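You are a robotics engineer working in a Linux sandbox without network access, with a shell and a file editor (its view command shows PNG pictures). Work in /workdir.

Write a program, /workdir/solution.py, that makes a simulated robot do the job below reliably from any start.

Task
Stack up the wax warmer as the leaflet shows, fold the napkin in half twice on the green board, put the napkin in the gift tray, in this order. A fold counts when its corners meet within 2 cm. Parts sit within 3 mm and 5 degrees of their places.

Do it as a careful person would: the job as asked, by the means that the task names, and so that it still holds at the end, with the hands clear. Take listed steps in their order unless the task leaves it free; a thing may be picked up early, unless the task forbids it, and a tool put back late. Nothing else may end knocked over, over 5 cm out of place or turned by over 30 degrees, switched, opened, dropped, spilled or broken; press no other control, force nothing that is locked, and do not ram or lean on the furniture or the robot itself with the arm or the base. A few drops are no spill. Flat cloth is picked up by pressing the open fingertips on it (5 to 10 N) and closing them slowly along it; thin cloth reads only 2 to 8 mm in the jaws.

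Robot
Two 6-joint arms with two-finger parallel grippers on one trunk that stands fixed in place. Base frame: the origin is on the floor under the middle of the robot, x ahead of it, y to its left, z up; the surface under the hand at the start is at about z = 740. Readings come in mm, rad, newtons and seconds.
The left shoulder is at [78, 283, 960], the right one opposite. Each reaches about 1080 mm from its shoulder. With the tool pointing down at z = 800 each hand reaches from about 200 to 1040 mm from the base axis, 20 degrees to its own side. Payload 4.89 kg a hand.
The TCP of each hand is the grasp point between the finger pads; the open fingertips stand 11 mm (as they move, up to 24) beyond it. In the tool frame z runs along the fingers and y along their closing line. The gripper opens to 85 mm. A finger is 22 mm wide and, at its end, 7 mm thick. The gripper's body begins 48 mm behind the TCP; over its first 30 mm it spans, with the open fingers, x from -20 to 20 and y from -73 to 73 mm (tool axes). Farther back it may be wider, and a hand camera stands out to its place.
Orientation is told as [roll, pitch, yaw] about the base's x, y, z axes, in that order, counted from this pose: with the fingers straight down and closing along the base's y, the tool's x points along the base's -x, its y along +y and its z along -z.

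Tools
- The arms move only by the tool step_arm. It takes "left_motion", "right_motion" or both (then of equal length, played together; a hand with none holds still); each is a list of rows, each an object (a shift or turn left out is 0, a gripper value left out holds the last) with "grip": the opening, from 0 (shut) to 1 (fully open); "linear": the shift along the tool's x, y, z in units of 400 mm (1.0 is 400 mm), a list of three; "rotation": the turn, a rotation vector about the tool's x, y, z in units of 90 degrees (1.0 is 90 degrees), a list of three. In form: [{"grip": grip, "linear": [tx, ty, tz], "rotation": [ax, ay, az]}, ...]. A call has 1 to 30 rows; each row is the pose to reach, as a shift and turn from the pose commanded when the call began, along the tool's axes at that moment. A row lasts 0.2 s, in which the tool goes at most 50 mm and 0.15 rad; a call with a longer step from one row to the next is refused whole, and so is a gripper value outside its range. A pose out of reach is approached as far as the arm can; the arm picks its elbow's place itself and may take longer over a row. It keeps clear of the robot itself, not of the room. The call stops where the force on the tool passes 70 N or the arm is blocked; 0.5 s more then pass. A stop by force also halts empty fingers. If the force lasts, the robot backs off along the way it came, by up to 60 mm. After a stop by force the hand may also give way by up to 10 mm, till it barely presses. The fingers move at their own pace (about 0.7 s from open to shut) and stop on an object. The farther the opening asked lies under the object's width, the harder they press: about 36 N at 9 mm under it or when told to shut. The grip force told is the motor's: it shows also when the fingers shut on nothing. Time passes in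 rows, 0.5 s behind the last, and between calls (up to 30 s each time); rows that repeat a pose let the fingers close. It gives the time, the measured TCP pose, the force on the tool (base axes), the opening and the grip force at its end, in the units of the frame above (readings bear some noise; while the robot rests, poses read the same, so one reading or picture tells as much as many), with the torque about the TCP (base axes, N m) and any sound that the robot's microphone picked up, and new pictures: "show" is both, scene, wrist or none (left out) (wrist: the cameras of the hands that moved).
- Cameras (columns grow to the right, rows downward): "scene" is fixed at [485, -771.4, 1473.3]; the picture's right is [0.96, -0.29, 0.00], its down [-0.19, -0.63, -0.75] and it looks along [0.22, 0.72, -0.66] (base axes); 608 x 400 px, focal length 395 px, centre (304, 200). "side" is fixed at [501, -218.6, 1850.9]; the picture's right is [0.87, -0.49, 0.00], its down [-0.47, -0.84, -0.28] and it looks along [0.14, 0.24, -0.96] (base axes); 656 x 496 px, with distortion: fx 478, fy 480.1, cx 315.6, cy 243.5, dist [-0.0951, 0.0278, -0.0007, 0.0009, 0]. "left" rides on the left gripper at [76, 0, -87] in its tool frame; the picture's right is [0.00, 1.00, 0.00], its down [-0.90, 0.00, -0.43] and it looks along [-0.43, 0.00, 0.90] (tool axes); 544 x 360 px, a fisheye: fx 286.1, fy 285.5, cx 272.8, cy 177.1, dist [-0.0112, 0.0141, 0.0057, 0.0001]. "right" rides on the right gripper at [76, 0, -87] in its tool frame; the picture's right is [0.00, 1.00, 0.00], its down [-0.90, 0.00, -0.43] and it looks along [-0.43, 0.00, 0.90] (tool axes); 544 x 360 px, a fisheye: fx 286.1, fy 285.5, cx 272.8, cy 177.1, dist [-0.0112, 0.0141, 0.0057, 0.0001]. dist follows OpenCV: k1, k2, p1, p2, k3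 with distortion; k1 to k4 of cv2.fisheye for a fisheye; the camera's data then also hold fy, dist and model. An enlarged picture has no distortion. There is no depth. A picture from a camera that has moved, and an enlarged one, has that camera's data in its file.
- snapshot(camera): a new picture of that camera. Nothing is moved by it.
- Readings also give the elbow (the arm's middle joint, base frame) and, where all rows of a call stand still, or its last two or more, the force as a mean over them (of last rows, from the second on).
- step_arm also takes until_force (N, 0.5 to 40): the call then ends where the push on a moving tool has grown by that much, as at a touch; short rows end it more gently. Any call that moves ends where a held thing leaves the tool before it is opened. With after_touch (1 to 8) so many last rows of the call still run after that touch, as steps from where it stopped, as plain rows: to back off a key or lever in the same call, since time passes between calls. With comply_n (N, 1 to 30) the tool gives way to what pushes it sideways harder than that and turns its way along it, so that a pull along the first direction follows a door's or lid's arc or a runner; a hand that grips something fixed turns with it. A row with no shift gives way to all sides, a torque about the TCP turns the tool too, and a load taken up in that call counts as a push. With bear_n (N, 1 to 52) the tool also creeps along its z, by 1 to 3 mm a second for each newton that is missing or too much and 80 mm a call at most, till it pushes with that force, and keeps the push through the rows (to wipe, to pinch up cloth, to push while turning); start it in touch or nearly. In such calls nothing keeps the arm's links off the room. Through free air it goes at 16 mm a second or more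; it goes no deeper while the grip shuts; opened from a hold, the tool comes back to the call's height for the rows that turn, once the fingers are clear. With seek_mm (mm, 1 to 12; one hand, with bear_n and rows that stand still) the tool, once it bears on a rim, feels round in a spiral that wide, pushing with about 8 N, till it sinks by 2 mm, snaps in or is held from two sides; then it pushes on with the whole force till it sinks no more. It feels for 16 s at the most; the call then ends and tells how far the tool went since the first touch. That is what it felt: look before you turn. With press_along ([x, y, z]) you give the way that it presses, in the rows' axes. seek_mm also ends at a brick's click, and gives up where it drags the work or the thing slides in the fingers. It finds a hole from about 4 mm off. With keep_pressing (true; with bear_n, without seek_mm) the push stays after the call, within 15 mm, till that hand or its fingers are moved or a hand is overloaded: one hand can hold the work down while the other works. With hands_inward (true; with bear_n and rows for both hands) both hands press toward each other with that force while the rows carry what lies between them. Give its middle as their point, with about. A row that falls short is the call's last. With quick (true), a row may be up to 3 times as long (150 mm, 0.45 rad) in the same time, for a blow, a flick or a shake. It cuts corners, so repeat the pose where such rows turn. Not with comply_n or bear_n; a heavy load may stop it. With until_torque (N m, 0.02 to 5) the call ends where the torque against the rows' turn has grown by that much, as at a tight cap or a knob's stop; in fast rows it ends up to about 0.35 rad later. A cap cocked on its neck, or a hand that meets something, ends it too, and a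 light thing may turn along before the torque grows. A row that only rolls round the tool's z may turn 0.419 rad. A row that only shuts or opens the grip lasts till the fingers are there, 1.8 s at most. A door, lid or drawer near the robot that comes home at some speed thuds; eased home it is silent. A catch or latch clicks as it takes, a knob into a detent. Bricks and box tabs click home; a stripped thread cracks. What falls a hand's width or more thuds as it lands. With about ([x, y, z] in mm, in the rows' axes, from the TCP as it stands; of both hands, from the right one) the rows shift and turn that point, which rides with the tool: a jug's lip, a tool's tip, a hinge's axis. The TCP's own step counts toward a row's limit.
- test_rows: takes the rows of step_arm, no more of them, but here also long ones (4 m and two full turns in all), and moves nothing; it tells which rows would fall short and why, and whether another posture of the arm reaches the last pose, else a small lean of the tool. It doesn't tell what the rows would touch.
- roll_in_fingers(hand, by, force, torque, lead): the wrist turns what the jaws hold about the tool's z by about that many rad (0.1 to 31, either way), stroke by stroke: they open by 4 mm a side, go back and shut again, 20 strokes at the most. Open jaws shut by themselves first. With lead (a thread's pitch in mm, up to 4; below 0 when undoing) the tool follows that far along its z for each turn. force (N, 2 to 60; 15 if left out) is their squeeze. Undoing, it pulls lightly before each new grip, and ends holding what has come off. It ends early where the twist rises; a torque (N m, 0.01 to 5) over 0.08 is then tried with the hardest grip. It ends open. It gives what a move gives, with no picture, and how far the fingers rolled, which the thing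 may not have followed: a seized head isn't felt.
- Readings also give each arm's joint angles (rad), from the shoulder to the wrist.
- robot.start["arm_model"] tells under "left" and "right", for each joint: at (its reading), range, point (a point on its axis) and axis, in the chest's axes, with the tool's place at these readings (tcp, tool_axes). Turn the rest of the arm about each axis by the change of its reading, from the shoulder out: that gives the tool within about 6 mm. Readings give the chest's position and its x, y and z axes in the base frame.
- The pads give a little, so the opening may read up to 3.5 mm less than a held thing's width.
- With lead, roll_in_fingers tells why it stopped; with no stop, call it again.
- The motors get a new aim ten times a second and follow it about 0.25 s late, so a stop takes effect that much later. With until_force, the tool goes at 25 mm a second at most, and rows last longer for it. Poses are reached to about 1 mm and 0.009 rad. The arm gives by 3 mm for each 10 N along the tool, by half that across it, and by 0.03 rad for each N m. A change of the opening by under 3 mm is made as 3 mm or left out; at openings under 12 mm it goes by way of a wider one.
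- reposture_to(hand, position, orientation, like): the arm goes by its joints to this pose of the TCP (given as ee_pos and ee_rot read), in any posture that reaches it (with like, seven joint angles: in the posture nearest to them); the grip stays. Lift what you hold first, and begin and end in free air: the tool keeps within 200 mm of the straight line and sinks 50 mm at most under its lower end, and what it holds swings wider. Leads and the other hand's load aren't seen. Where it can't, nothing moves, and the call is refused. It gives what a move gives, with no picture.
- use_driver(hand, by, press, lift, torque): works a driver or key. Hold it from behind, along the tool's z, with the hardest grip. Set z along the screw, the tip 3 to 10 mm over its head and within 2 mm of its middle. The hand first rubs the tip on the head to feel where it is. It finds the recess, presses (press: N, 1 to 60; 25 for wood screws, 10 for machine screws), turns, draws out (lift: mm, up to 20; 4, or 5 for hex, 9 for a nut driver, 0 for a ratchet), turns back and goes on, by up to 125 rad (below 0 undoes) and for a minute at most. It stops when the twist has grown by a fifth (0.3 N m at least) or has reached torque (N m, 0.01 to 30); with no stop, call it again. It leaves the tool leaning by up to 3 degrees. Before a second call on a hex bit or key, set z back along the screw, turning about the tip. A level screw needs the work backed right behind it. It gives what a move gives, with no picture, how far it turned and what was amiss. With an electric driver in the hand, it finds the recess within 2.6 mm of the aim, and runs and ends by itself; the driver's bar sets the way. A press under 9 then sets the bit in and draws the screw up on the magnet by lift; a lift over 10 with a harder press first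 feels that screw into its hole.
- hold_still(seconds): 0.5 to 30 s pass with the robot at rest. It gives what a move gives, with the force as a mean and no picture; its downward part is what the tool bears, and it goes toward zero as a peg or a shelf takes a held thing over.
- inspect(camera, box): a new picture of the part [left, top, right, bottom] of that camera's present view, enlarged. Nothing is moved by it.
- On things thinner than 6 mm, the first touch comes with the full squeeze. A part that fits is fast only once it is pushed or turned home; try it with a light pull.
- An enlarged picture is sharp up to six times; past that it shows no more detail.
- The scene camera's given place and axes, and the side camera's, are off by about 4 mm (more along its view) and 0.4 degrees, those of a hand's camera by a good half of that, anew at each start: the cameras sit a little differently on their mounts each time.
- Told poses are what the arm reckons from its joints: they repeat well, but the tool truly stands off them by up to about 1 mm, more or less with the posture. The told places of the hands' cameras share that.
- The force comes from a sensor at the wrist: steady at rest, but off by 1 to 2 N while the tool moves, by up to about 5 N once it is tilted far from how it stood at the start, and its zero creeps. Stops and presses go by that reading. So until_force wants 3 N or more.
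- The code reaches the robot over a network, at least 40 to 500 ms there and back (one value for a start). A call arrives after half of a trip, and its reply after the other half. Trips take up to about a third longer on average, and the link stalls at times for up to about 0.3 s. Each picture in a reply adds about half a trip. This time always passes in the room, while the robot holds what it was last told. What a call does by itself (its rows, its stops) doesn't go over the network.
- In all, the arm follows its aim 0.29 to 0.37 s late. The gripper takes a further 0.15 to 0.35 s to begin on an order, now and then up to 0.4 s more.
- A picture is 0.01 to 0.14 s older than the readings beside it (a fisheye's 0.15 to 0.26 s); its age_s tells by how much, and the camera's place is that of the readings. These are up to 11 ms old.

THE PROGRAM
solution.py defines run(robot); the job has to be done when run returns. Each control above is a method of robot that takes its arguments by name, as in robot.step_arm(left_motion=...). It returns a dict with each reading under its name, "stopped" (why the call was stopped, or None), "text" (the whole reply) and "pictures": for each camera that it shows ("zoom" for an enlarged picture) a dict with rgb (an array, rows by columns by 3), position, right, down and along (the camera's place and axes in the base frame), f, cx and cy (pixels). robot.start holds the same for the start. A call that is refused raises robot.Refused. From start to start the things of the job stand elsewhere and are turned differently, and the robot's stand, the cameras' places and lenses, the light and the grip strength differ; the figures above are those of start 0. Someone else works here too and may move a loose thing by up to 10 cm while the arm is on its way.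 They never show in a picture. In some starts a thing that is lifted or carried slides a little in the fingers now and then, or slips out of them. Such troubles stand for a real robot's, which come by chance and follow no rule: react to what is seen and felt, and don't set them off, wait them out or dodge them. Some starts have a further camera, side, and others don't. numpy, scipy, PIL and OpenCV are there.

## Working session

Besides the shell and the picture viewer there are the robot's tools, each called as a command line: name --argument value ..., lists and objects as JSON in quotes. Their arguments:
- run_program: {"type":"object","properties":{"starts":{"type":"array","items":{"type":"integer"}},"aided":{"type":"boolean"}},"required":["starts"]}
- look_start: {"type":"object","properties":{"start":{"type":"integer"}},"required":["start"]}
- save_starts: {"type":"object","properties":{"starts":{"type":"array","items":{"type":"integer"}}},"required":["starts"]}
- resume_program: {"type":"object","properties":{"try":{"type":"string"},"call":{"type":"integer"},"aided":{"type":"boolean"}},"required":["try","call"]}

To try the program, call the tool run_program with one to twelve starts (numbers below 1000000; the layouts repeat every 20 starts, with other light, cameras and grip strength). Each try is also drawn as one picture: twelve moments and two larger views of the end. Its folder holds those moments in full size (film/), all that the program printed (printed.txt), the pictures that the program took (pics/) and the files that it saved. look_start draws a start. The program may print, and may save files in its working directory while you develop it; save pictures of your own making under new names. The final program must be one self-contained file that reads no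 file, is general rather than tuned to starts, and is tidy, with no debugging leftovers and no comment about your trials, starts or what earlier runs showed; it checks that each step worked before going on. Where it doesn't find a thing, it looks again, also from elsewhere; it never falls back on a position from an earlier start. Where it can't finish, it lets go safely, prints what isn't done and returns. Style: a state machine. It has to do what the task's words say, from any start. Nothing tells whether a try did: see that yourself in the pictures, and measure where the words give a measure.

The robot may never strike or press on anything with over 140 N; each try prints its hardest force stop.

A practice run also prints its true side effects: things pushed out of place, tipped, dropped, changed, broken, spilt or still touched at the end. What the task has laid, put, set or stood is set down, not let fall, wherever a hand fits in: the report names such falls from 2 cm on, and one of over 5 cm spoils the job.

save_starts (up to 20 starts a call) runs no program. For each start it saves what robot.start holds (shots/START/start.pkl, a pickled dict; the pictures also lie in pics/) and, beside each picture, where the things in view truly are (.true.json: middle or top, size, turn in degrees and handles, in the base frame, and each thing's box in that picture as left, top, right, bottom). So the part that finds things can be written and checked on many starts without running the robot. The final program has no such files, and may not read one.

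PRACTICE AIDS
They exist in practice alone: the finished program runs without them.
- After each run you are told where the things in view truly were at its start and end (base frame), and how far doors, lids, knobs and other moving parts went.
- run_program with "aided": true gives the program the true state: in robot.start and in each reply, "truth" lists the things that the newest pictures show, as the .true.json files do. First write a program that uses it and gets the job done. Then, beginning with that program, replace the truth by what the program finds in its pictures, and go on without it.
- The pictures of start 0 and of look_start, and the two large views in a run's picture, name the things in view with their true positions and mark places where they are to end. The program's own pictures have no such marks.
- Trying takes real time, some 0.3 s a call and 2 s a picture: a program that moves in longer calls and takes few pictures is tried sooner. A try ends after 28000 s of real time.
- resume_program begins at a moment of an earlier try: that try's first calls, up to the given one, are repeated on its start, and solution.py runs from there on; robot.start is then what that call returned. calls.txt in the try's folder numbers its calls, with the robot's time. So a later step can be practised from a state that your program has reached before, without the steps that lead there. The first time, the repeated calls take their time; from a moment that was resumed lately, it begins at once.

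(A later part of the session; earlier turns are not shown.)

```bash
cd /workdir; ls; wc -l src/*; cat src/g_cloth.py
```

```text
__pycache__
base.py
cl.sh
cloth.py
counter.txt
dat.py
dev.py
exp1.py
exp10.py
exp11.py
exp12.py
exp2.py
exp3.py
exp4.py
exp5.py
exp6.py
exp7.py
exp8.py
exp9.py
harness_ctx7.py
last.sh
lg.sh
lib.py
log.txt
mont.py
mounts.pkl
pics
runs
s1.py
shots
sim.py
sm.sh
solution.py
src
src_ctx6
src_ctx8
st.sh
start0
t1.py
t10.py
t11.py
t12.py
t13.py
t14.py
t15.py
t16.py
t17.py
t18.py
t19.py
t2.py
t20.py
t21.py
t22.py
t23.py
t3.py
t4.py
t5.py
t6.py
t7.py
t8.py
t9.py
tr.py
v0.py
view
  153 src/a_base.py
   99 src/b_view.py
   91 src/c_parts.py
   71 src/d_flat.py
  110 src/e_rig.py
  338 src/f_job.py
  308 src/g_cloth.py
 1170 total
    # ------------------------------------------------------------ looking at the napkin

    def map_from_above(self, hand, centre, half, step=1., height=235):
        """Two looks, since in one the fingers hide the far side."""
        y = max(centre[1], -130) if hand == 'left' else centre[1]
        views = [self.look_from(hand, at((min(centre[0] + dx, 810), y), self.table + height) + self.detour / 3)
                 for dx in (-40, 55)]
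        if hand == 'right' and self.tray is None:
            self.rig.cameras[hand].learn_table(views, plane(at(self.board + (225, -150, 0), self.table), 35, 150, 4))
        return FlatMap(views, centre, half, step)

    def find_board(self):
        self.rig.grip(['left'], WIDE)
        middle = at((690, -20) if self.board is None else self.board, self.table + 4)
        board = self.map_from_above('left', middle, 330, 2., 290).outline('board', 'napkin', least=200)
        if board is None:
            return self.find_board
        self.board = board.centre
        return self.find_tray if abs(board.size[0] - board.size[1]) < 20 else self.find_board

    def see_tray(self):
        middle = self.board - LEFT * 320 if self.tray is None else self.tray.centre
        flat = self.map_from_above('right', at(middle, self.table + 20), 240, 2.)
        tray = flat.outline('tray', least=150)
        if tray is not None:
            self.tray = tray
        return tray

    def find_tray(self):
        self.rig.travel(self.parked('left'), self.safe_level)
        return self.see_napkin if self.see_tray() else self.find_tray

    def see_napkin(self):
        """How the napkin lies on the board says what is to be done next."""
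        self.rig.travel(self.parked('right'), self.safe_level)
        middle = self.board if self.napkin is None else self.napkin
        self.flat = self.map_from_above('left', at(middle, self.board[2] + 2), 260)
        napkin = self.flat.outline('napkin')
        if napkin is None:
            self.napkin = None
            return self.see_napkin
        if apart(napkin.centre, middle) > 70:
            self.napkin = napkin.centre
            return self.see_napkin
        self.napkin, self.shape = napkin.centre, napkin
        if self.spread is None:
            self.spread = napkin.size
        halved = tuple(napkin.size < .7 * self.spread)
        if halved == (False, False):
            return self.first_fold
        if halved == (True, False):
            return self.second_fold
        if halved == (True, True):
            self.done[1:] = STEPS[1:2]
            if self.facing != -90 or abs(napkin.yaw) > 15:
                return self.turn_to_tray
            return self.to_tray if self.smoothed else self.smooth_on_board
        raise GiveUp('the napkin lies crooked')

    # ------------------------------------------------------------ handling cloth

    def press(self, hands, force=7.):
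        """Bear on the cloth with the open fingertips."""
        rig = self.rig
        idle = {hand: rig.push(hand) for hand in hands}
        sink = dict.fromkeys(hands, 7.)
        for _ in range(9):
            rig.follow({hand: [(rig.tcp(hand) - UP * sink[hand] * share, rig.axes(hand), None)
                               for share in (1 / 3, 2 / 3, 1, 1, 1)] for hand in hands})
            push = {hand: rig.push(hand) - idle[hand] for hand in hands}
            if all(abs(push[hand] - force) < 1.5 for hand in hands):
                return
            sink = {hand: 2.5 if push[hand] < 1.5 else (force - push[hand]) * .35 for hand in hands}

    def pinch(self, spots, opening):
        """Pinch up the cloth at each hand's (point, axes)."""
        rig = self.rig
        for height in (45, 6):
            rig.go({hand: (tips_at(point + UP * height, axes), axes, opening) for hand, (point, axes) in spots.items()},
                   dwell=2)
        self.press(spots)
        rig.follow({hand: [(rig.tcp(hand) - rig.axes(hand)[:, 2] * (tip_length(gap) - tip_length(opening)),
                            rig.axes(hand), gap) for gap in closing(opening)] for hand in spots})
        rig.grip(spots, 0, rows=6)
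        if self.pinched(spots):
            return True
        self.let_cloth_go(spots)
        return False

    def pinched(self, hands):
        return all(self.rig.gap(hand) > .7 for hand in hands)

    def draw(self, ways):
        """Follow the ways with pinched cloth, going on after a stop as long as the cloth is still held."""
        for _ in range(4):
            if self.rig.follow(ways) is None or not self.pinched(ways):
                break
            hand = next(iter(ways))
            reached = int(np.argmin([length(pose[0] - self.rig.tcp(hand)) for pose in ways[hand]]))
            ways = {hand: way[reached:] for hand, way in ways.items()}

    def let_cloth_go(self, hands, opening=34.):
        rig = self.rig
        rise = {hand: UP * (2 + opening / 8 * abs(rig.axes(hand)[2, 1])) for hand in hands}
        rig.follow({hand: [(rig.tcp(hand) + rise[hand] * i, rig.axes(hand), opening * i / 4)
                           for i in (1, 2, 3, 4, 4, 4)] for hand in hands})
        rig.shift(hands, UP * 50, step=12)

    def hang(self, spots):
        """Lift the pinched line until both halves hang."""
        for height, step in ((40, 6), (146, 12)):
            self.rig.go({hand: (tips_at(point + UP * height, axes), axes, None)
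                         for hand, (point, axes) in spots.items()}, step=step)

    def ways_of_fold(self, half, leans, stations, step=9):
        """Ways of the hands that hold a fold by its ends, through stations of its middle.

        A station is (x, y, height over the board, heading in which the fold leads, how far the fingers trail).
        """
        stations = np.array(stations, float)
        legs = np.diff(stations, axis=0)
        marks = np.cumsum([0, *np.maximum(np.linalg.norm(legs[:, :3], axis=1), 2.2 * np.abs(legs[:, 3:]).max(1))])
        ways = {hand: [] for hand in HANDS}
        for x, y, height, course, tilt in resample(stations, marks, int(marks[-1] / step) + 2):
            for hand in HANDS:
                axes = turn(UP, course) @ turn(LEFT, tilt) @ leans[hand]
                point = turn(UP, course) @ LEFT * SIDE[hand] * half + (x, y, self.board[2] + 1 + height)
                ways[hand].append((tips_at(point, axes), axes, None))
        return ways

    def lay(self, choices):
        """Draw the hanging fold along the first ways that are in reach, and let it go."""
        ways = next((ways for ways in choices
                     if all(in_reach(hand, *pose[:2]) for hand in ways for pose in ways[hand])), choices[-1])
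        self.rig.go({hand: way[0] for hand, way in ways.items()}, step=12, dwell=4)
        self.draw({hand: way[1:] for hand, way in ways.items()})
        self.let_cloth_go(HANDS)

    # ------------------------------------------------------------ folding

    def first_fold(self):
        """Take the middles of the left and right edges; the fold comes to lie on the far side."""
        napkin, level = self.shape, self.board[2] + 1
        middles = {hand: at(napkin.corner(1, SIDE[hand]) + napkin.corner(-1, SIDE[hand]), 2 * level) / 2
                   for hand in HANDS}
        across = unit(middles['left'] - middles['right'])
        middles = {hand: middles[hand] + napkin.ahead * shift for hand, shift in zip(HANDS, (2.3, .5))}
        spots = {hand: (middle + across * SIDE[hand] * (napkin.edge(middle, across * SIDE[hand]) - 17),
                        down(heading(across))) for hand, middle in middles.items()}
        self.rig.travel({hand: (tips_at(point + UP * 130, axes), axes, None) for hand, (point, axes) in spots.items()},
                        self.safe_level)
        if self.pinch(spots, 40):
            half, leans = apart(spots['left'][0], spots['right'][0]) / 2, dict.fromkeys(HANDS, down(90))
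            x, y = np.clip(480, self.board[0] - 180, self.board[0] - 100), self.board[1] - 15
            self.hang(spots)
            self.lay([self.ways_of_fold(half, leans, [(x + run, y, height, 0, tilt) for run, height in
                                                      ((0, 143), (60, 103), (150, 7))], 8.7)
                      for tilt in range(30, -1, -5)])
            self.napkin = at((x + 85, y), level)
        return self.see_napkin

    def second_fold(self):
        """Take both ends of the strip's middle line, and draw it back onto the board over the table's edge.

        The edge combs the four layers straight; lowered onto the board, their corners would catch and curl.
        """
        rig, strip, level = self.rig, self.shape, self.board[2] + 3
        spots, leans = {}, {}
        for hand, end, inset, lean in (('left', 1, 12, -4), ('right', -1, 22, 24)):
            outward = strip.ahead * end
            inside = self.flat.onto_stripe(strip.centre + outward * (strip.size[0] / 2 - 20), strip.left)
            point = inside + outward * (strip.edge(inside, outward, (-20, 20)) - inset)
            spots[hand], leans[hand] = (at(point, level), down(strip.yaw, lean)), down(90, lean)
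        above = {hand: (tips_at(point + UP * 110, axes), axes, None) for hand, (point, axes) in spots.items()}
        rig.travel({**above, 'right': (above['right'][0] + (0, -200, 60), *above['right'][1:])}, self.safe_level)
        rig.go(above)
        if self.pinch(spots, 42):
            left, right = spots['left'][0], spots['right'][0]
            half, edge, y = apart(left, right) / 2, self.board[0] - 215, self.board[1] - 50
            self.hang(spots)
            self.draw(self.ways_of_fold(half, leans, [(*(left + right)[:2] / 2, 148, strip.yaw - 90, 0),
                                                      (edge - 45, y, 148, 0, 0), (edge - 45, y, H2, 0, 0)], 12))
            self.lay([self.ways_of_fold(half, leans, [(edge - 45, y, H2, 0, 0), (edge, y, H2, 0, tilt),
                                                      (edge + 175, y, H2, 0, tilt), (edge + 205, y, 10, 0, tilt)])
                      for tilt in range(T2, -1, -5)])
            self.napkin, self.facing = at((edge + 130, y), level), 0
            rig.go({hand: (rig.tcp(hand) + (0, 100 * SIDE[hand], 110), down(), None) for hand in HANDS})
        return self.see_napkin

    def turn_to_tray(self):
        """Slide the folded napkin round under the fingertips, till its second fold faces the tray."""
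        rig, napkin, opening = self.rig, self.shape, 70
        self.facing += (napkin.yaw - self.facing + 45) % 90 - 45
        start, axes = at(napkin.centre, self.board[2] + 3), down(self.facing + 45)
        goal = at((np.clip(self.tray.centre[0], self.board[0] - 80, self.board[0]), self.board[1] - 20), start[2])
        rig.travel(self.parked('left'), self.safe_level)
        rig.travel({'right': (tips_at(start + UP * 100, axes), axes, opening)}, self.safe_level)
        rig.go({'right': (tips_at(start + UP * 8, axes, opening), axes, opening)}, step=25, dwell=2)
        self.press(['right'], 8)
        rig.move({'right': (rig.tcp('right') + goal - start - UP * 2, down(-45), None)}, step=8, dwell=2)
        rig.shift(['right'], UP * 60, step=12)
        self.napkin, self.facing = goal, -90
        return self.see_napkin

    def smooth(self, napkin, floor):
        """Stroke the springy folds flat with the shut fingers, which also draws the upper layers even."""
        rig, axes = self.rig, down(napkin.yaw)
        meeting = at(napkin.centre + napkin.ahead * napkin.edge(napkin.centre, napkin.ahead, (-40, -30))
                     - napkin.left * napkin.edge(napkin.centre, -napkin.left, (30, 40)), floor)
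        rig.travel({'right': (tips_at(meeting + UP * 110, axes), axes, 0)}, self.safe_level)
        for stroke in self.STROKES:
            start, end = (meeting + napkin.ahead * x + napkin.left * y for x, y in stroke)
            way = np.linspace(start + UP * 35, end + UP * 2, 12)
            rig.go({'right': (tips_at(way[0], axes), axes, 0)}, dwell=1)
            rig.follow({'right': [(tips_at(point, axes), axes, None) for point in (*way, way[-1], way[-1])]})
            rig.shift(['right'], UP * 45, step=9)
        rig.grip(['right'], WIDE)

    def smooth_on_board(self):
        self.rig.travel(self.parked('left'), self.safe_level)
        self.smooth(self.shape, self.board[2])
        self.smoothed = True
        return self.see_napkin

    # ------------------------------------------------------------ into the tray

    def scoop(self):
        """Slide one finger under the second fold and shut the jaws on all four layers."""
        rig, napkin, opening, roll = self.rig, self.shape, 30, 50
        axes = turn(napkin.ahead, roll) @ down(napkin.yaw)
        fold = at(napkin.centre - napkin.left * napkin.edge(napkin.centre, -napkin.left, (-10, 0, 10)), self.board[2])
        outside = fold + napkin.left * (opening / 2 * math.cos(math.radians(roll)) - 16)
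        rig.travel({'right': (tips_at(outside + UP * 90, axes, opening), axes, opening)}, self.safe_level)
        rig.go({'right': (tips_at(outside + UP * 8, axes, opening), axes, opening)}, dwell=2)
        rig.shift(['right'], -UP * 14, step=3, until_force=3)
        rig.settle()
        rig.shift(['right'], UP * .6, dwell=1)
        rig.shift(['right'], napkin.left * 38, step=5, dwell=2)
        rig.follow({'right': [(rig.tcp('right'), axes, gap) for gap in closing(opening)]})
        rig.grip(['right'], 0)
        return self.pinched(['right'])

    def slip_off(self):
        self.rig.grip(['right'], 22)
        self.rig.shift(['right'], -self.rig.axes('right')[:, 2] * 50, step=8)

    def to_tray(self):
        """Draw the napkin by its second fold over the tray's rim, so that it trails flat behind."""
        rig, napkin = self.rig, self.shape
        rig.travel(self.parked('left'), self.safe_level)
        if not self.see_tray():
            return self.to_tray
        self.smoothed = False
        if not self.scoop():
            self.slip_off()
            return self.see_napkin
        grip = rig.tcp('right') + rig.axes('right')[:, 2] * tip_length(0)
        goal = at(self.tray.centre - self.tray.left * 53, self.table + 25)
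        distance, way = apart(grip, goal), []
        for share in np.linspace(0, 1, int(distance / 9) + 1)[1:]:
            height = np.interp(share * distance, [0, 40, distance - 60, distance],
                               [grip[2], self.table + 56, self.table + 56, goal[2]])
            axes = turn(UP, napkin.yaw + (self.tray.yaw - napkin.yaw) * share) @ turn(AHEAD, 50 - 15 * share) @ down()
            tips = at(grip + (goal - grip) * (min(1, 2 * share), share, 0), height)
            way.append((tips - axes[:, 2] * tip_length(0), axes, None))
        self.draw({'right': way})
        self.slip_off()
        return self.check_tray

    def check_tray(self):
        self.rig.grip(['right'], WIDE)
        flat = self.map_from_above('right', at(self.tray.centre, self.table + 10), 260)
        napkin, tray = flat.outline('napkin'), flat.outline('tray', least=150)
        if napkin is None or tray is None:
            return self.check_tray
        if tray.overhang(napkin) > 0:
            raise GiveUp('the napkin is not wholly in the tray')
        self.done.append(STEPS[2])
        return None

    # ------------------------------------------------------------ the end

    def withdraw(self):
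        """Set down whatever is still held, and take the hands clear."""
        rig = self.rig
        if self.held is not None:
            self.put_back()
        hands = [hand for hand in HANDS if .7 < rig.gap(hand) < 10]
        if hands:
            rig.shift(hands, UP * (self.table + 45 - min(rig.tcp(hand)[2] for hand in hands)), step=5, until_force=4)
            self.let_cloth_go(hands)
        for hand in HANDS:
            rig.shift([hand], UP * max(0, self.safe_level - rig.tcp(hand)[2]), step=25)
        rig.move({**self.parked('left'), **self.parked('right')})


def run(robot):
    job = Job(robot)
    try:
        job.run()
    except (GiveUp, robot.Refused) as trouble:
        print('Stopped: %s.' % trouble)
    try:
        job.withdraw()
    except robot.Refused as trouble:
        print('The hands could not be taken clear: %s' % trouble)
    for step in STEPS:
        print('%s: %s' % ('Done' if step in job.done else 'NOT DONE', step))
```

```bash
cd /workdir; cat solution.py; cat dev.py; cat exp12.py; cat cl.sh; cat t23.py
```

```text
import glob,sys
exec(''.join(open(f).read() for f in sorted(glob.glob('/workdir/src/*.py'))))
exec(open('/workdir/dev.py').read()); exec(open('/workdir/exp12.py').read())
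def carry(s):
    chunks(s,6); s.to_tray(); cs(s,'off')
bench('074',[carry])
# dev harness: logging and recording around the program
import os,re,pickle,time,traceback
_lf=open('log.txt','w')
def _f(x):
    if isinstance(x,np.ndarray): return '('+','.join('%.1f'%v for v in x.ravel())+')'
    if isinstance(x,(float,np.floating)): return '%.2f'%x
    return str(x)
def log(*a): print(*map(_f,a),file=_lf,flush=True)
def startno():
    m=re.search(r'start(\d+)',os.getcwd()); return int(m.group(1)) if m else -1
TN={FOOT:'warmer foot',CUP:'tealight cup',TEALIGHT:'tealight',SLEEVE:'warmer sleeve',COLLAR:'copper collar',DISH:'melting dish',TART:'wax tart',DOME:'pierced dome'}
G=dict(truth={},state='',D=[],calls=0,job=None,order=None)
_call=Rig.call
def _c(s,tool,**k):
    r=_call(s,tool,**k); G['calls']+=1
    for t in r.get('truth',[]):
        if 'top' in t or 'top' not in G['truth'].get(t['name'],{}): G['truth'][t['name']]=t
    if r.get('stopped') and 'as much as' not in r['stopped'] and not G['state'].startswith('turn'): log('   STOP',r['stopped'][:150])
    return r
Rig.call=_c
_follow=Rig.follow
def _fo(s,ways,**k):
    r=_follow(s,ways,**k)
    if r and 'short of its' in r: log('   SHORT',*[x for h in ways for x in (h,s.tcp(h),ways[h][-1][0])])
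    return r
Rig.follow=_fo
_view=Rig.view
def _v(s,hand,pic):
    P=dict(pic); P['rgb']=cv2.imencode('.png',P['rgb'])[1]; c=s.cameras[hand]
    G['D'].append(dict(tag=G['state'],pic=P,pose=(s.tcp(hand),s.axes(hand)),gap=s.gap(hand),cam=(c.mount,c.table_colour),truth=dict(G['truth']),hand=hand))
    return _view(s,hand,pic)
Rig.view=_v
_fit=fit_part
def fit_part(view,part,guess,span=6.,rise=0.,**k):
    p,q=_fit(view,part,guess,span,rise,**k); t=G['truth'].get(TN[part])
    log('   fit',part.name,span,rise,p,'d',p-guess,'q',q,*(('err',p-t['centre']+UP*part.height/2,t['tilt']) if t else ())); return p,q
_ps=part_scores
def part_scores(views,part,grid,step):
    s=_ps(views,part,grid,step); G['sc'].setdefault(part,[]).append((s.copy(),grid)); return s
_fp=find_parts
def find_parts(views,wanted,*a,**k):
    G['sc']={}; r=_fp(views,wanted,*a,**k); out=[]
    for p in wanted:
        s,grid=map(np.array,zip(*G['sc'][p])); far=np.linalg.norm((grid-r[p])[...,:2],axis=-1)>14 if p in r else 1
        out+=[p.name,r[p].astype(int).tolist() if p in r else None,'%.2f/%.2f'%((s*~far).max() if p in r else 0,(s*far).max())]
    log('   found',*out); return r
_sm=solve_mount
def solve_mount(v,f):
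    r=_sm(v,f); log('   mount',r[0][:3],np.degrees(r[0][3:]),r[1],r[2]); return r
_ol=FlatMap.outline
def _o(s,*k,**kw):
    r=_ol(s,*k,**kw); log('   outline',*k,*((r.centre,r.size,r.yaw) if r else ('none',))); return r
FlatMap.outline=_o
def rel(tag):
    t=G['truth'].get('napkin')
    if not t: return
    C=np.array(t['own_corners'],float)
    if G['order'] is None:
        fi=sorted(np.argsort(C[:,0])[2:],key=lambda i:-C[i,1]); ni=sorted(np.argsort(C[:,0])[:2],key=lambda i:-C[i,1]); G['order']=[fi[0],ni[0],fi[1],ni[1]]
    C=(C[G['order']]@turn(UP,90+G['job'].facing if np.ptp(C,axis=0).max()<100 else 0))[:,:2]; D=np.linalg.norm(C[:,None]-C[None],axis=2); I=lambda v:str(tuple(int(round(x)) for x in v)).replace(' ','')
    if D.max()<100: log('REL',tag,*[I(c-C[0]) for c in C[1:]],'max',int(round(D.max())),'@%d'%C[0,1])
    elif D[0,1]<100: log('F1',I(C[1]-C[0]),I(C[3]-C[2]))
_pinch=Job.pinch
def _p(s,spots,*a,**k):
    r=_pinch(s,spots,*a,**k)
    if not r: log('GAP fail')
    else: log('GAP',*[s.rig.gap(h) for h in spots])
    return r
Job.pinch=_p
if hasattr(Job,'scoop'):
    _scoop=Job.scoop
    def _sc(s):
        r=_scoop(s); log('GAP',s.rig.gap('right'))
        if G['truth']: s.rig.call('snapshot',camera='right'); rel('x')
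        return r
    Job.scoop=_sc
def _wrap(name):
    f=getattr(Job,name)
    def g(s):
        G['job']=s; part=STACK[len(s.stack)].name if len(s.stack)<len(STACK) else ''
        G['state']=(name+' '+part).strip(); log(G['state'],'#%d'%s.attempt,'t%.0f'%s.rig.readings['clock'],'c%d'%G['calls'])
        if name in SAVE_AT: pickle.dump(dict(job={k:v for k,v in s.__dict__.items() if k in('board','napkin','spread','table','foot','done','smoothed','facing')},tray=s.tray and s.tray.points,cams={h:c.__dict__ for h,c in s.rig.cameras.items()},order=G['order']),open('state%d.pkl'%G['calls'],'wb'))
        if name=='lower': log('   held',s.held,'at',s.held_place()-s.over_stack())
        r=f(s)
        if name=='lower' : log('   LAND',part,s.seated,s.landings,G.get('high'))
        if name=='check' and len(s.stack)>1: p=list(s.stack)[-1]; log('   ON',p.name,s.stack[p],*([np.subtract(G['truth'][TN[p]]['centre'],G['truth'][TN[FOOT]]['centre']),G['truth'][TN[p]]['tilt']] if G['truth'] else []))
        if name in('see_napkin','check_tray'): rel(name[:3])
        return r
    g.__name__=name; setattr(Job,name,g)
_hold=Job.holding
def _h(s):
    if s.held is not None: G['high']=round(s.held_place()[2]-s.table-s.part.seat,1)
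    r=_hold(s)
    if not r: log('   NOT HOLDING',s.rig.gap('left'),s.rig.tcp('left'),'home',s.home,'foot',s.foot,'t',s.rig.readings['clock'],{k:G['truth'].get(TN[s.part],{}).get(k) for k in('centre','tilt')})
    return r
Job.holding=_h
SAVE_AT=('see_napkin','check_tray')
for _n in 'find_foot calibrate survey find_fallen set_aside aim grasp carry align lower check find_board find_tray see_napkin first_fold second_fold smooth_on_board turn_to_tray even_corner to_tray check_tray'.split():
    if hasattr(Job,_n): _wrap(_n)
_run=run
def run(robot):
    try: _run(robot)
    except Exception: log('Error',traceback.format_exc()); raise
    finally:
        log('END',G['job'] and G['job'].done,G['job'] and G['job'].rig.readings['clock'],'cpu',time.process_time()); pickle.dump(G['D'],open('data.pkl','wb'))
def cloth_only():
    def survey(s):
        s.stack=dict.fromkeys(STACK,np.zeros(3)); s.done.append(STEPS[0]); return s.find_board
    Job.survey=survey
def stack_only():
    def find_board(s): return None
    Job.find_board=find_board

def resume(path,first='see_napkin'):
    S=pickle.load(open(path,'rb')); _init=Job.__init__
    def init(s,robot):
        _init(s,robot); s.__dict__.update(S['job']); s.stack=dict.fromkeys(STACK,np.zeros(3))
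        s.tray=Outline(S['tray']); G['order']=S['order']; G['calls']=1000
        for h,c in S['cams'].items(): s.rig.cameras[h].__dict__.update(c)
    Job.__init__=init
    def find_foot(s): return getattr(s,first)
    Job.find_foot=find_foot
def cs(s,tag):
    s.rig.call('snapshot',camera='scene'); t=G['truth']['napkin']
    C=(np.array(t['own_corners'],float)[G['order']]@turn(UP,90+s.facing))[:,:2]; I=lambda v:str(tuple(int(round(x)) for x in v)).replace(' ','')
    log('LAY',tag,''.join(I(c-C[0]) for c in C[1:])+'=%d'%round(np.linalg.norm(C[:,None]-C[None],axis=2).max()),'@%d'%C[0,1])
def chunks(s,CH,pic=False):
    _fw=Rig.follow
    def draw(ways):
        n=len(next(iter(ways.values())))
        for a in range(0,n,CH):
            s.rig.follow({h:w[a:a+CH] for h,w in ways.items()}); cs(s,'%d g%.1f'%(a,s.rig.gap('right')))
            if pic: watch(s)
    s.draw=draw
def watch(s,r=45):
    rig=s.rig; p=rig.tcp('right')+rig.axes('right')[:,2]*24
    rig.travel({'left':(at(p+(-135,30,0),s.table+62),down(0,55),WIDE)},s.table+62)
    if 'left' not in rig.wide: rig.look('left')
    rig.zoom('left',p+(-30,0,0),r)
def reshape(s):
    s.rig.travel(s.parked('right'),s.safe_level); s.rig.call('snapshot',camera='scene')
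    s.napkin=np.array(G['truth']['napkin']['centre'],float); s.flat=s.map_from_above('left',at(s.napkin,s.board[2]+2),200); s.shape=s.flat.outline('napkin'); s.rig.travel(s.parked('left'),s.safe_level)
def bench(name,steps,k=-2):
    f=sorted(glob.glob('/workdir/runs/%s_start%d/state*.pkl'%(name,startno())),key=lambda f:int(f.split('state')[1][:-4]))[k]
    def go_on(s):
        reshape(s); cs(s,'start')
        for step in steps: step(s)
    Job.go_on=go_on; Job.withdraw=lambda s:None; resume(f,'go_on')
#!/bin/bash
for d in $(ls -d /workdir/runs/* | sort -V | tail -$1); do echo -n "${d##*_start} "; grep -E "VAR|F1|GAP|LAY|SHORT|REL |STOP|Error" $d/log.txt | sed -E 's/REL //; s/VAR [0-9]//; s/   STOP.*/STOP/; s/(\.[0-9])0/\1/g; s/\) \(/)(/g; s/ max /=/; s/GAP /g/; s/see //' | tr '\n' '|' | tr -d "'" | cut -c1-${2:-330}; echo; done | grep .
import glob,pickle,sys
exec(''.join(open(f).read() for f in sorted(glob.glob('/workdir/src/*.py'))))
rows=[]
for d in sorted(glob.glob('runs/%s*'%sys.argv[1])):
    D=pickle.load(open(d+'/data.pkl','rb')); E=[e for e in D if e['tag'].startswith(('see_napkin','check_tray'))][2::2]; ims=[]
    for e in (E[:4]+E[-1:]):
        c=Camera(); c.mount,c.table_colour=e['cam']; P=dict(e['pic']); P['rgb']=cv2.imdecode(P['rgb'],1); v=View(P,*e['pose'],e['gap'],c)
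        g=plane(at(e['truth']['napkin']['centre'],747),110,110,1.1)
        ims.append(v.sample(v.picture['rgb'],v.project(g))[::-1,::-1,::-1].copy())
    cv2.putText(ims[0],d[-4:],(5,15),0,.5,(0,255,255)); rows.append(np.vstack((ims+[0*ims[0]]*5)[:5]))
cv2.imwrite('view/q.png',np.hstack(rows))
```

```bash
cd /workdir; cat src/a_base.py src/b_view.py src/d_flat.py src/e_rig.py
```

```text
"""Stack the wax warmer, fold the napkin twice on the board and lay it in the gift tray.

Lengths are in mm, angles in degrees, and places in the robot's base frame.
"""
import itertools
import math
from collections import Counter
from dataclasses import dataclass

import cv2
import numpy as np
from scipy.ndimage import maximum_filter1d
from scipy.optimize import least_squares
from scipy.spatial.transform import Rotation

STEPS = ['stack the wax warmer', 'fold the napkin twice', 'put the napkin in the gift tray']

AHEAD, LEFT, UP = np.eye(3)
HANDS = ('left', 'right')
SIDE = {'left': 1, 'right': -1}
SHOULDER = {hand: np.array([60., 420. * SIDE[hand], 960.]) for hand in HANDS}   # where the upper arm swings
TABLE = 740.0                     # nominal height; the true one is felt
WIDE = 85.0                       # full opening of a gripper


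@dataclass(frozen=True)
class Part:
    """A round part of the warmer. Heights count from its underside."""
    name: str
    radius: float
    height: float
    seat: float                   # its underside over the table, once it is stacked
    width: float                  # where the jaws take it
    hold: float                   # height of the fingertips in that grasp
    rims: tuple                   # edges that show from above as (radius, height), plainest first
    skirts: tuple                 # edges that show only on the camera's side
    face: tuple                   # band that shows its colour: inner radius, outer radius
    colour: tuple                 # against the table, see View.colours


FOOT = Part('foot', 46, 20, 0, 92, 0, ((46, 19), (29.5, 19)), (), (0, 42), (.31, -.23, -.95))
CUP = Part('tealight cup', 21.5, 18, 9, 43, 12, ((21.5, 18),), ((21.25, 0),), (0, 19), (.32, -1.08, -1.0))
TEALIGHT = Part('tealight', 19, 32, 13, 38, 16, ((19, 24),), ((19, 1),), (4, 16), (-.02, .02, .27))
SLEEVE = Part('sleeve', 29, 70, 14, 58, 42, ((29, 69), (25, 69)), ((29, 1),), (24, 28), (-.31, .06, -.5))
COLLAR = Part('collar', 29, 19, 77, 58, 9, ((29, 18), (25, 18)), ((29, 6.5),), (22, 28), (.35, -.30, -.7))
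DISH = Part('dish', 29, 20, 89, 58, 10, ((29, 19), (26, 20)), ((29, 6),), (0, 27), (0, .03, .14))
TART = Part('wax tart', 17, 16, 101, 34, 9, ((16.6, 15),), ((14, 0),), (0, 14), (.45, .21, -.05))
DOME = Part('dome', 32, 41, 102, 17.5, 26, ((31.75, 8.5), (9, 38)), ((31.75, 0),), (0, 27), (-.44, .08, -.47))
STACK = (FOOT, CUP, TEALIGHT, SLEEVE, COLLAR, DISH, TART, DOME)
PLAINEST_FIRST = (FOOT, DOME, SLEEVE, TART, CUP, COLLAR, TEALIGHT, DISH)

NAPKIN_COLOUR = (.13, .29, -.15)
BOARD_COLOUR = (-.27, -.15, -.58)
TRAY_COLOUR = (.17, -.29, -.07)


class GiveUp(Exception):
    """The job cannot be carried on."""


# ---------------------------------------------------------------- geometry

def length(v):
    return float(np.linalg.norm(v))


def unit(v):
    return np.asarray(v, float) / length(v)


def at(xy, z):
    return np.array([xy[0], xy[1], z], float)


def apart(a, b):
    """Distance as seen from above."""
    return math.hypot(a[0] - b[0], a[1] - b[1])


def resample(points, marks, count):
    """So many points on a line through others, evenly spaced by the marks of these."""
    return np.array([np.interp(np.linspace(0, marks[-1], count), marks, column) for column in np.transpose(points)]).T


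def turn(axis, degrees):
    return Rotation.from_rotvec(unit(axis) * math.radians(degrees)).as_matrix()


def tool_axes(roll_pitch_yaw):
    return Rotation.from_euler('xyz', roll_pitch_yaw).as_matrix() @ np.diag([-1., 1., -1.])


def down(yaw=0., lean=0.):
    """Tool axes with the fingers down; with lean they point that much forward."""
    return tool_axes(np.radians([0, -lean, yaw]))


def heading(direction):
    return math.degrees(math.atan2(direction[1], direction[0]))


def tip_length(gap):
    """How far the fingertips stand beyond the TCP."""
    return float(np.interp(gap, [0, 17, 33, 42, 58, 70, 85], [24, 24, 23, 22, 19.5, 16.5, 11]))


def closing(opening):
    """Openings, row by row, with which the jaws shut slowly on cloth."""
    return [*np.arange(opening - 4, 11, -4), 6, 0, 0, 0]


def tips_at(point, axes, gap=0.):
    """The TCP that has the fingertips over a point, their lowest edge at its height."""
    edge = 11 * abs(axes[2, 0]) + (7 + gap / 2) * abs(axes[2, 1])
    return point - axes[:, 2] * tip_length(gap) + UP * edge


def in_reach(hand, point, axes):
    """Whether upper arm and forearm span the way to the wrist, with some to spare."""
    wrist = point - axes[:, 2] * 242 - SHOULDER[hand]
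    bearing = math.atan2(wrist[1], wrist[0]) + math.asin(SIDE[hand] * 134 / max(134, length(wrist[:2])))
    across = np.array([-math.sin(bearing), math.cos(bearing), 0])
    return length(wrist - across * (wrist @ across) - 100 * unit(np.cross(axes[:, 2], across))) < 803


def leaned_to_reach(hand, point, axes):
    """The axes, with the fingers leaning away from the shoulder as far as it takes to get there."""
    hinge = np.cross(point - SHOULDER[hand], UP)
    choices = [turn(hinge, lean) @ axes for lean in range(0, 45, 5)]
    return next((choice for choice in choices if in_reach(hand, point, choice)), choices[-1])


def hand_points(gap):
    """Outermost points of fingers, links and camera, in the tool's axes."""
    tip, half = tip_length(gap), gap / 2
    outline = [(11, half, tip), (11, half + 7, tip), (0, half + 7, tip), (11, half + 12, tip - 20),
               (13, half + 20, tip - 36), (15, half + 28, -25), (20, 73, -48), (20, 30, -48)]
    points = [(i * x, j * y, z) for x, y, z in outline for i in (-1, 1) for j in (-1, 1)]
    return np.array(points + list(itertools.product((45, 70, 98), (-24, 0, 24), (-66,))))


def clearance(points, obstacles):
    """Least distance of points from upright cylinders, each given as (place, radius, top)."""
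    return min((np.maximum(np.linalg.norm((points - place)[:, :2], axis=1) - radius, points[:, 2] - top).min()
                for place, radius, top in obstacles), default=math.inf)


def lift_needed(points, obstacles):
    """For each set of points, how far it has to rise to pass well clear of such cylinders."""
    return np.max([np.where(np.linalg.norm((points - place)[..., :2], axis=-1) < radius + 12,
                            top + 12 - points[..., 2], 0).max(-1) for place, radius, top in obstacles], axis=0)


# ---------------------------------------------------------------- pictures

class Camera:
    """What is learnt about a hand's camera while the job runs."""

    def __init__(self):
        self.mount = np.zeros(6)
        self.table_colour = np.zeros(3)

    def learn_table(self, views, patch):
        """Take the colour of the bare table from points that mostly lie on it."""
        self.table_colour = np.zeros(3)
        seen = np.vstack([colours[shows] for colours, shows in (view.colours(patch) for view in views)])
        if not len(seen):
            raise GiveUp('the table does not show in the pictures')
        guess = np.median(seen[seen[:, 2] >= np.percentile(seen[:, 2], 40)], axis=0)
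        for _ in range(4):
            guess = np.average(seen, axis=0, weights=likeness(seen, guess, (.06, .06, .3)) + 1e-9)
        self.table_colour = guess


class View:
    """A picture from a hand's camera, with the pose of that hand."""

    def __init__(self, picture, tcp, tool, gap, camera):
        self.picture, self.tcp, self.tool, self.gap, self.camera = picture, tcp, tool, gap, camera
        self.focal = np.array([picture['f'], picture.get('fy', picture['f'])])
        self.middle = np.array([picture['cx'], picture['cy']])
        self.fisheye = picture['dist'] if picture.get('model') == 'fisheye' else None
        self.remount(camera.mount)
        self.free = self._beside_fingers()
        self._slopes = {}

    def remount(self, mount):
        """Correct the camera's told place by a shift and a turn in the tool's axes."""
        told = np.array([self.picture[key] for key in ('right', 'down', 'along')]).T
        self.eye = np.array(self.picture['position']) + self.tool @ mount[:3]
        self.axes = Rotation.from_rotvec(self.tool @ mount[3:]).as_matrix() @ told

    def project(self, points):
        d = (np.asarray(points) - self.eye) @ self.axes
        if self.fisheye is None:
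            return self.middle + self.focal * d[..., :2] / np.maximum(d[..., 2:], 1e-3)
        r = np.hypot(d[..., 0], d[..., 1]) + 1e-9
        angle = np.arctan2(r, d[..., 2])
        bend = np.polyval([*self.fisheye[3::-1], 1], np.minimum(angle, 1.4) ** 2)
        return self.middle + self.focal * d[..., :2] * (angle * bend / r)[..., None]

    def _beside_fingers(self):
        free = np.ones(self.picture['rgb'].shape[:2], np.uint8)
        tip, half = tip_length(self.gap), self.gap / 2
        pad = [(13, half - 2, tip + 2), (13, half + 9, tip + 2), (13, half - 2, tip - 38), (14, half + 18, tip - 36)]
        links = [(16, half, tip - 36), (17, half + 24, tip - 36), (21, 8, -48), (21, 75, -48)]
        for side, piece in itertools.product((-1, 1), (pad, links)):
            corners = np.array([(s * x, side * y, z) for x, y, z in piece for s in (-1, 1)])
            pixels = np.clip(self.project(self.tcp + corners @ self.tool.T), -9999, 9999)
            cv2.fillConvexPoly(free, cv2.convexHull(pixels.astype(np.int32)), 0)
        free[:2] = free[-2:] = free[:, :2] = free[:, -2:] = 0
        return free

    @staticmethod
    def sample(image, pixels):
        grid = pixels.reshape(-1, pixels.shape[-2], 2).astype(np.float32)
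        values = cv2.remap(image, grid, None, cv2.INTER_LINEAR)
        return values.reshape(pixels.shape[:-1] + image.shape[2:])

    def colours(self, points):
        """Colours against the table's (log of red/green, blue/green, brightness), and which points show."""
        pixels = self.project(points)
        red, green, blue = np.moveaxis(np.log(self.sample(self.picture['rgb'], pixels) + np.float32(8)), -1, 0)
        colours = np.stack([red - green, blue - green, (red + green + blue) / 3], -1)
        return colours - np.float32(self.camera.table_colour), self.sample(self.free, pixels) > 0

    def edges(self, points, tangents, blur):
        """How plainly (0 to 1) an edge runs along each tangent, and which points show."""
        if blur not in self._slopes:
            smooth = cv2.GaussianBlur(np.log(self.picture['rgb'].astype(np.float32) + 20), (0, 0), blur)
            self._slopes[blur] = [cv2.Sobel(smooth, -1, i, 1 - i, scale=blur / 8) for i in (1, 0)]
        pixels = self.project(points)
        t = self.project(points + tangents * .5) - pixels
        t /= np.linalg.norm(t, axis=-1, keepdims=True) + 1e-9
        du, dv = (self.sample(slope, pixels) for slope in self._slopes[blur])
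        across = np.linalg.norm(du * t[..., 1:] - dv * t[..., :1], axis=-1)
        along = np.linalg.norm(du * t[..., :1] + dv * t[..., 1:], axis=-1)
        strength = np.maximum(across - along, 0)
        shows = self.sample(self.free, pixels) > 0
        return shows * strength / (strength + .03), shows


def plane(centre, half_x, half_y, step):
    """A level grid of points round a centre."""
    x, y = (np.arange(-half, half + 1e-6, step) for half in (half_x, half_y))
    return centre + x[:, None, None] * AHEAD + y[:, None] * LEFT


def likeness(colours, wanted, spread=(.15, .2, .45)):
    return np.exp(-.5 * (((colours - wanted) / spread) ** 2).sum(-1)).astype(np.float32)


# ---------------------------------------------------------------- finding board, napkin and tray

class Outline:
    """A flat, roughly rectangular thing. Its axes are the ones nearest to ahead and left."""

    def __init__(self, points):
        self.points = points
        angle = cv2.minAreaRect(points[:, :2].astype(np.float32))[2]
        self.yaw = (angle + 45) % 90 - 45
        self.ahead, self.left = (turn(UP, self.yaw) @ axis for axis in (AHEAD, LEFT))
        spans = points @ np.array([self.ahead, self.left]).T
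        self.size = np.ptp(spans, axis=0)
        middle = spans.min(0) + self.size / 2
        self.centre = self.ahead * middle[0] + self.left * middle[1] + UP * points[0, 2]

    def corner(self, ahead, left):
        return self.points[(self.points @ (self.ahead * ahead + self.left * left)).argmax()]

    def edge(self, start, direction, lanes=(0,)):
        """How far the outline lies from a point along a direction: the mean over lanes to its sides."""
        along, aside = (self.points - start) @ direction, (self.points - start) @ np.cross(UP, direction)
        off = [np.abs(aside - lane) for lane in lanes]
        return float(np.mean([along[d <= max(2, d.min())].max() for d in off]))

    def overhang(self, inner):
        """How far another outline sticks out over this one's rectangle."""
        spans = np.abs((inner.points - self.centre) @ np.array([self.ahead, self.left]).T)
        return float((spans - self.size / 2).max())


class FlatMap:
    """Views laid over each other as seen from above, each spot sorted by its colour."""
    KINDS = {'pale': (0, 0, 0), 'napkin': NAPKIN_COLOUR, 'board': BOARD_COLOUR, 'tray': TRAY_COLOUR}

    def __init__(self, views, centre, half, step=1.):
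        self.grid, self.step = plane(centre, half, half, step), step
        seen = [view.colours(self.grid) for view in views]
        count = sum(shows.astype(np.float32) for _, shows in seen)
        colours = sum(colours * shows[..., None] for colours, shows in seen) / np.maximum(count, 1)[..., None]
        self.colours = cv2.GaussianBlur(colours, (0, 0), 1)
        scores = np.array([likeness(self.colours, colour, (.12, .12, .6)) for colour in self.KINDS.values()])
        known = (count > 0) & (scores.max(0) > .02)
        pale = (scores.argmax(0) == 0).astype(np.uint8)
        scores[0] *= cv2.morphologyEx(pale, cv2.MORPH_OPEN, self.brush(4))     # two colours blur into a pale seam
        self.kind = np.where(known, scores.argmax(0), -1)

    def brush(self, width):
        return np.ones((int(width / self.step) | 1,) * 2, np.uint8)

    def mask(self, kind):
        return (self.kind == list(self.KINDS).index(kind)).astype(np.uint8)

    def outline(self, *kinds, least=90.):
        """The largest patch of these kinds, with stripes bridged, if it is no smaller than least squared."""
        mask = cv2.morphologyEx(sum(self.mask(kind) for kind in kinds), cv2.MORPH_OPEN, self.brush(5))
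        mask = cv2.morphologyEx(mask, cv2.MORPH_CLOSE, self.brush(17))
        rim = max(cv2.findContours(mask, cv2.RETR_EXTERNAL, cv2.CHAIN_APPROX_NONE)[0], key=cv2.contourArea,
                  default=None)
        if rim is None or cv2.contourArea(rim) * self.step ** 2 < least ** 2:
            return None
        return Outline(self.grid[rim[:, 0, 1], rim[:, 0, 0]])

    def onto_stripe(self, point, across):
        """The point, shifted across onto the napkin's stripe if one runs close by."""
        offsets = self.grid[self.mask('napkin') == 0] - point
        near = (np.abs(offsets @ across) < 22) & (np.abs(offsets @ np.cross(UP, across)) < 4)
        if near.sum() * self.step ** 2 < 20:
            return point
        return point + across * np.median(offsets[near] @ across)


# ---------------------------------------------------------------- the robot

class Rig:
    """Moves and pictures in the base frame. A pose is (TCP, tool axes, opening or None to keep it)."""

    def __init__(self, robot):
        self.robot = robot
        self.readings = dict(robot.start)
        self.cameras = {hand: Camera() for hand in HANDS}
        self.wide = {}                # the last whole picture of each hand's camera

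    def call(self, tool, **arguments):
        reply = getattr(self.robot, tool)(**arguments)
        self.readings.update(reply)
        return reply

    def tcp(self, hand):
        return np.array(self.readings[hand + '_ee_pos'], float)

    def axes(self, hand):
        return tool_axes(self.readings[hand + '_ee_rot'])

    def gap(self, hand):
        return self.readings[hand + '_finger_gap']

    def push(self, hand):
        return self.readings[hand + '_wrist_force'][2]

    def row(self, hand, tcp, axes, gap):
        now = self.axes(hand)
        row = {'linear': (now.T @ (tcp - self.tcp(hand)) / 400).tolist(),
               'rotation': (Rotation.from_matrix(now.T @ axes).as_rotvec() / (math.pi / 2)).tolist()}
        if gap is not None:
            row['grip'] = float(np.clip(gap / WIDE, 0, 1))
        return row

    def follow(self, ways, **options):
        """Run each hand through its poses. Tells why they did not get to the end, or None."""
        for first in range(0, len(next(iter(ways.values()))), 30):
            pieces = {hand: way[first:first + 30] for hand, way in ways.items()}
            rows = {hand + '_motion': [self.row(hand, *pose) for pose in piece] for hand, piece in pieces.items()}
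            stopped = self.call('step_arm', **rows, **options)['stopped']
            if stopped:
                return stopped
            if any(length(self.tcp(hand) - piece[-1][0]) > 8 for hand, piece in pieces.items()):
                return 'a hand fell short of its goal'
        return None

    def move(self, goals, step=40., dwell=0, **options):
        """Take each hand straight to its pose. Tells why they did not get there, or None."""
        turns = {hand: Rotation.from_matrix(axes @ self.axes(hand).T).as_rotvec()
                 for hand, (_, axes, _) in goals.items()}
        count = max(1, *(math.ceil(max(length(goals[hand][0] - self.tcp(hand)) / step, length(turns[hand]) / .12))
                         for hand in goals))
        shares = [min(1, i / count) for i in range(1, count + dwell + 1)]
        return self.follow({hand: [(self.tcp(hand) + (tcp - self.tcp(hand)) * share,
                                    Rotation.from_rotvec(turns[hand] * share).as_matrix() @ self.axes(hand), gap)
                                   for share in shares] for hand, (tcp, _, gap) in goals.items()}, **options)

    def go(self, goals, **options):
        """A move through free air, which has to get there."""
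        if self.move(goals, **options):
            trouble = self.move(goals, **options)
            if trouble:
                raise GiveUp(trouble)

    def shift(self, hands, offset, **options):
        return self.move({hand: (self.tcp(hand) + offset, self.axes(hand), None) for hand in hands}, **options)

    def travel(self, goals, level):
        """Rise to a level, cross over and come down to the poses."""
        low = [hand for hand in goals if self.tcp(hand)[2] < level - 5]
        if low:
            self.go({hand: (at(self.tcp(hand), level), self.axes(hand), None) for hand in low}, step=30)
        self.go({hand: (at(tcp, max(tcp[2], level)), axes, gap) for hand, (tcp, axes, gap) in goals.items()})
        if any(tcp[2] < level - 1 for tcp, _, _ in goals.values()):
            self.go(goals, step=25)

    def grip(self, hands, gap, rows=5):
        self.call('step_arm', **{hand + '_motion': [{'grip': float(np.clip(gap / WIDE, 0, 1))}] * rows
                                 for hand in hands})

    def settle(self):
        self.call('hold_still', seconds=.5)

    def view(self, hand, picture):
        return View(picture, self.tcp(hand), self.axes(hand), self.gap(hand), self.cameras[hand])

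    def look(self, hand):
        self.settle()
        self.wide[hand] = self.view(hand, self.call('snapshot', camera=hand)['pictures'][hand])
        return self.wide[hand]

    def zoom(self, hand, point, radius):
        """An enlarged picture of the surroundings of a point."""
        self.settle()
        wide, lens = self.wide[hand], self.wide[hand].picture
        point = wide.tcp + wide.tool @ self.axes(hand).T @ (point - self.tcp(hand))
        middle, half = wide.project(point), lens['f'] * radius / length(point - wide.eye)
        size = lens['rgb'].shape[1::-1]
        box = np.r_[np.clip(middle - half, 0, np.subtract(size, 40)), np.clip(middle + half, 40, size)]
        return self.view(hand, self.call('inspect', camera=hand, box=[int(x) for x in box])['pictures']['zoom'])

    def feel(self, hand, depth):
        """Sink until something is touched. Gives the height of the shut fingertips there, or None."""
        touched = self.shift([hand], -UP * depth, step=5, until_force=4)
        self.settle()
        return self.tcp(hand)[2] - tip_length(0) if touched else None
```

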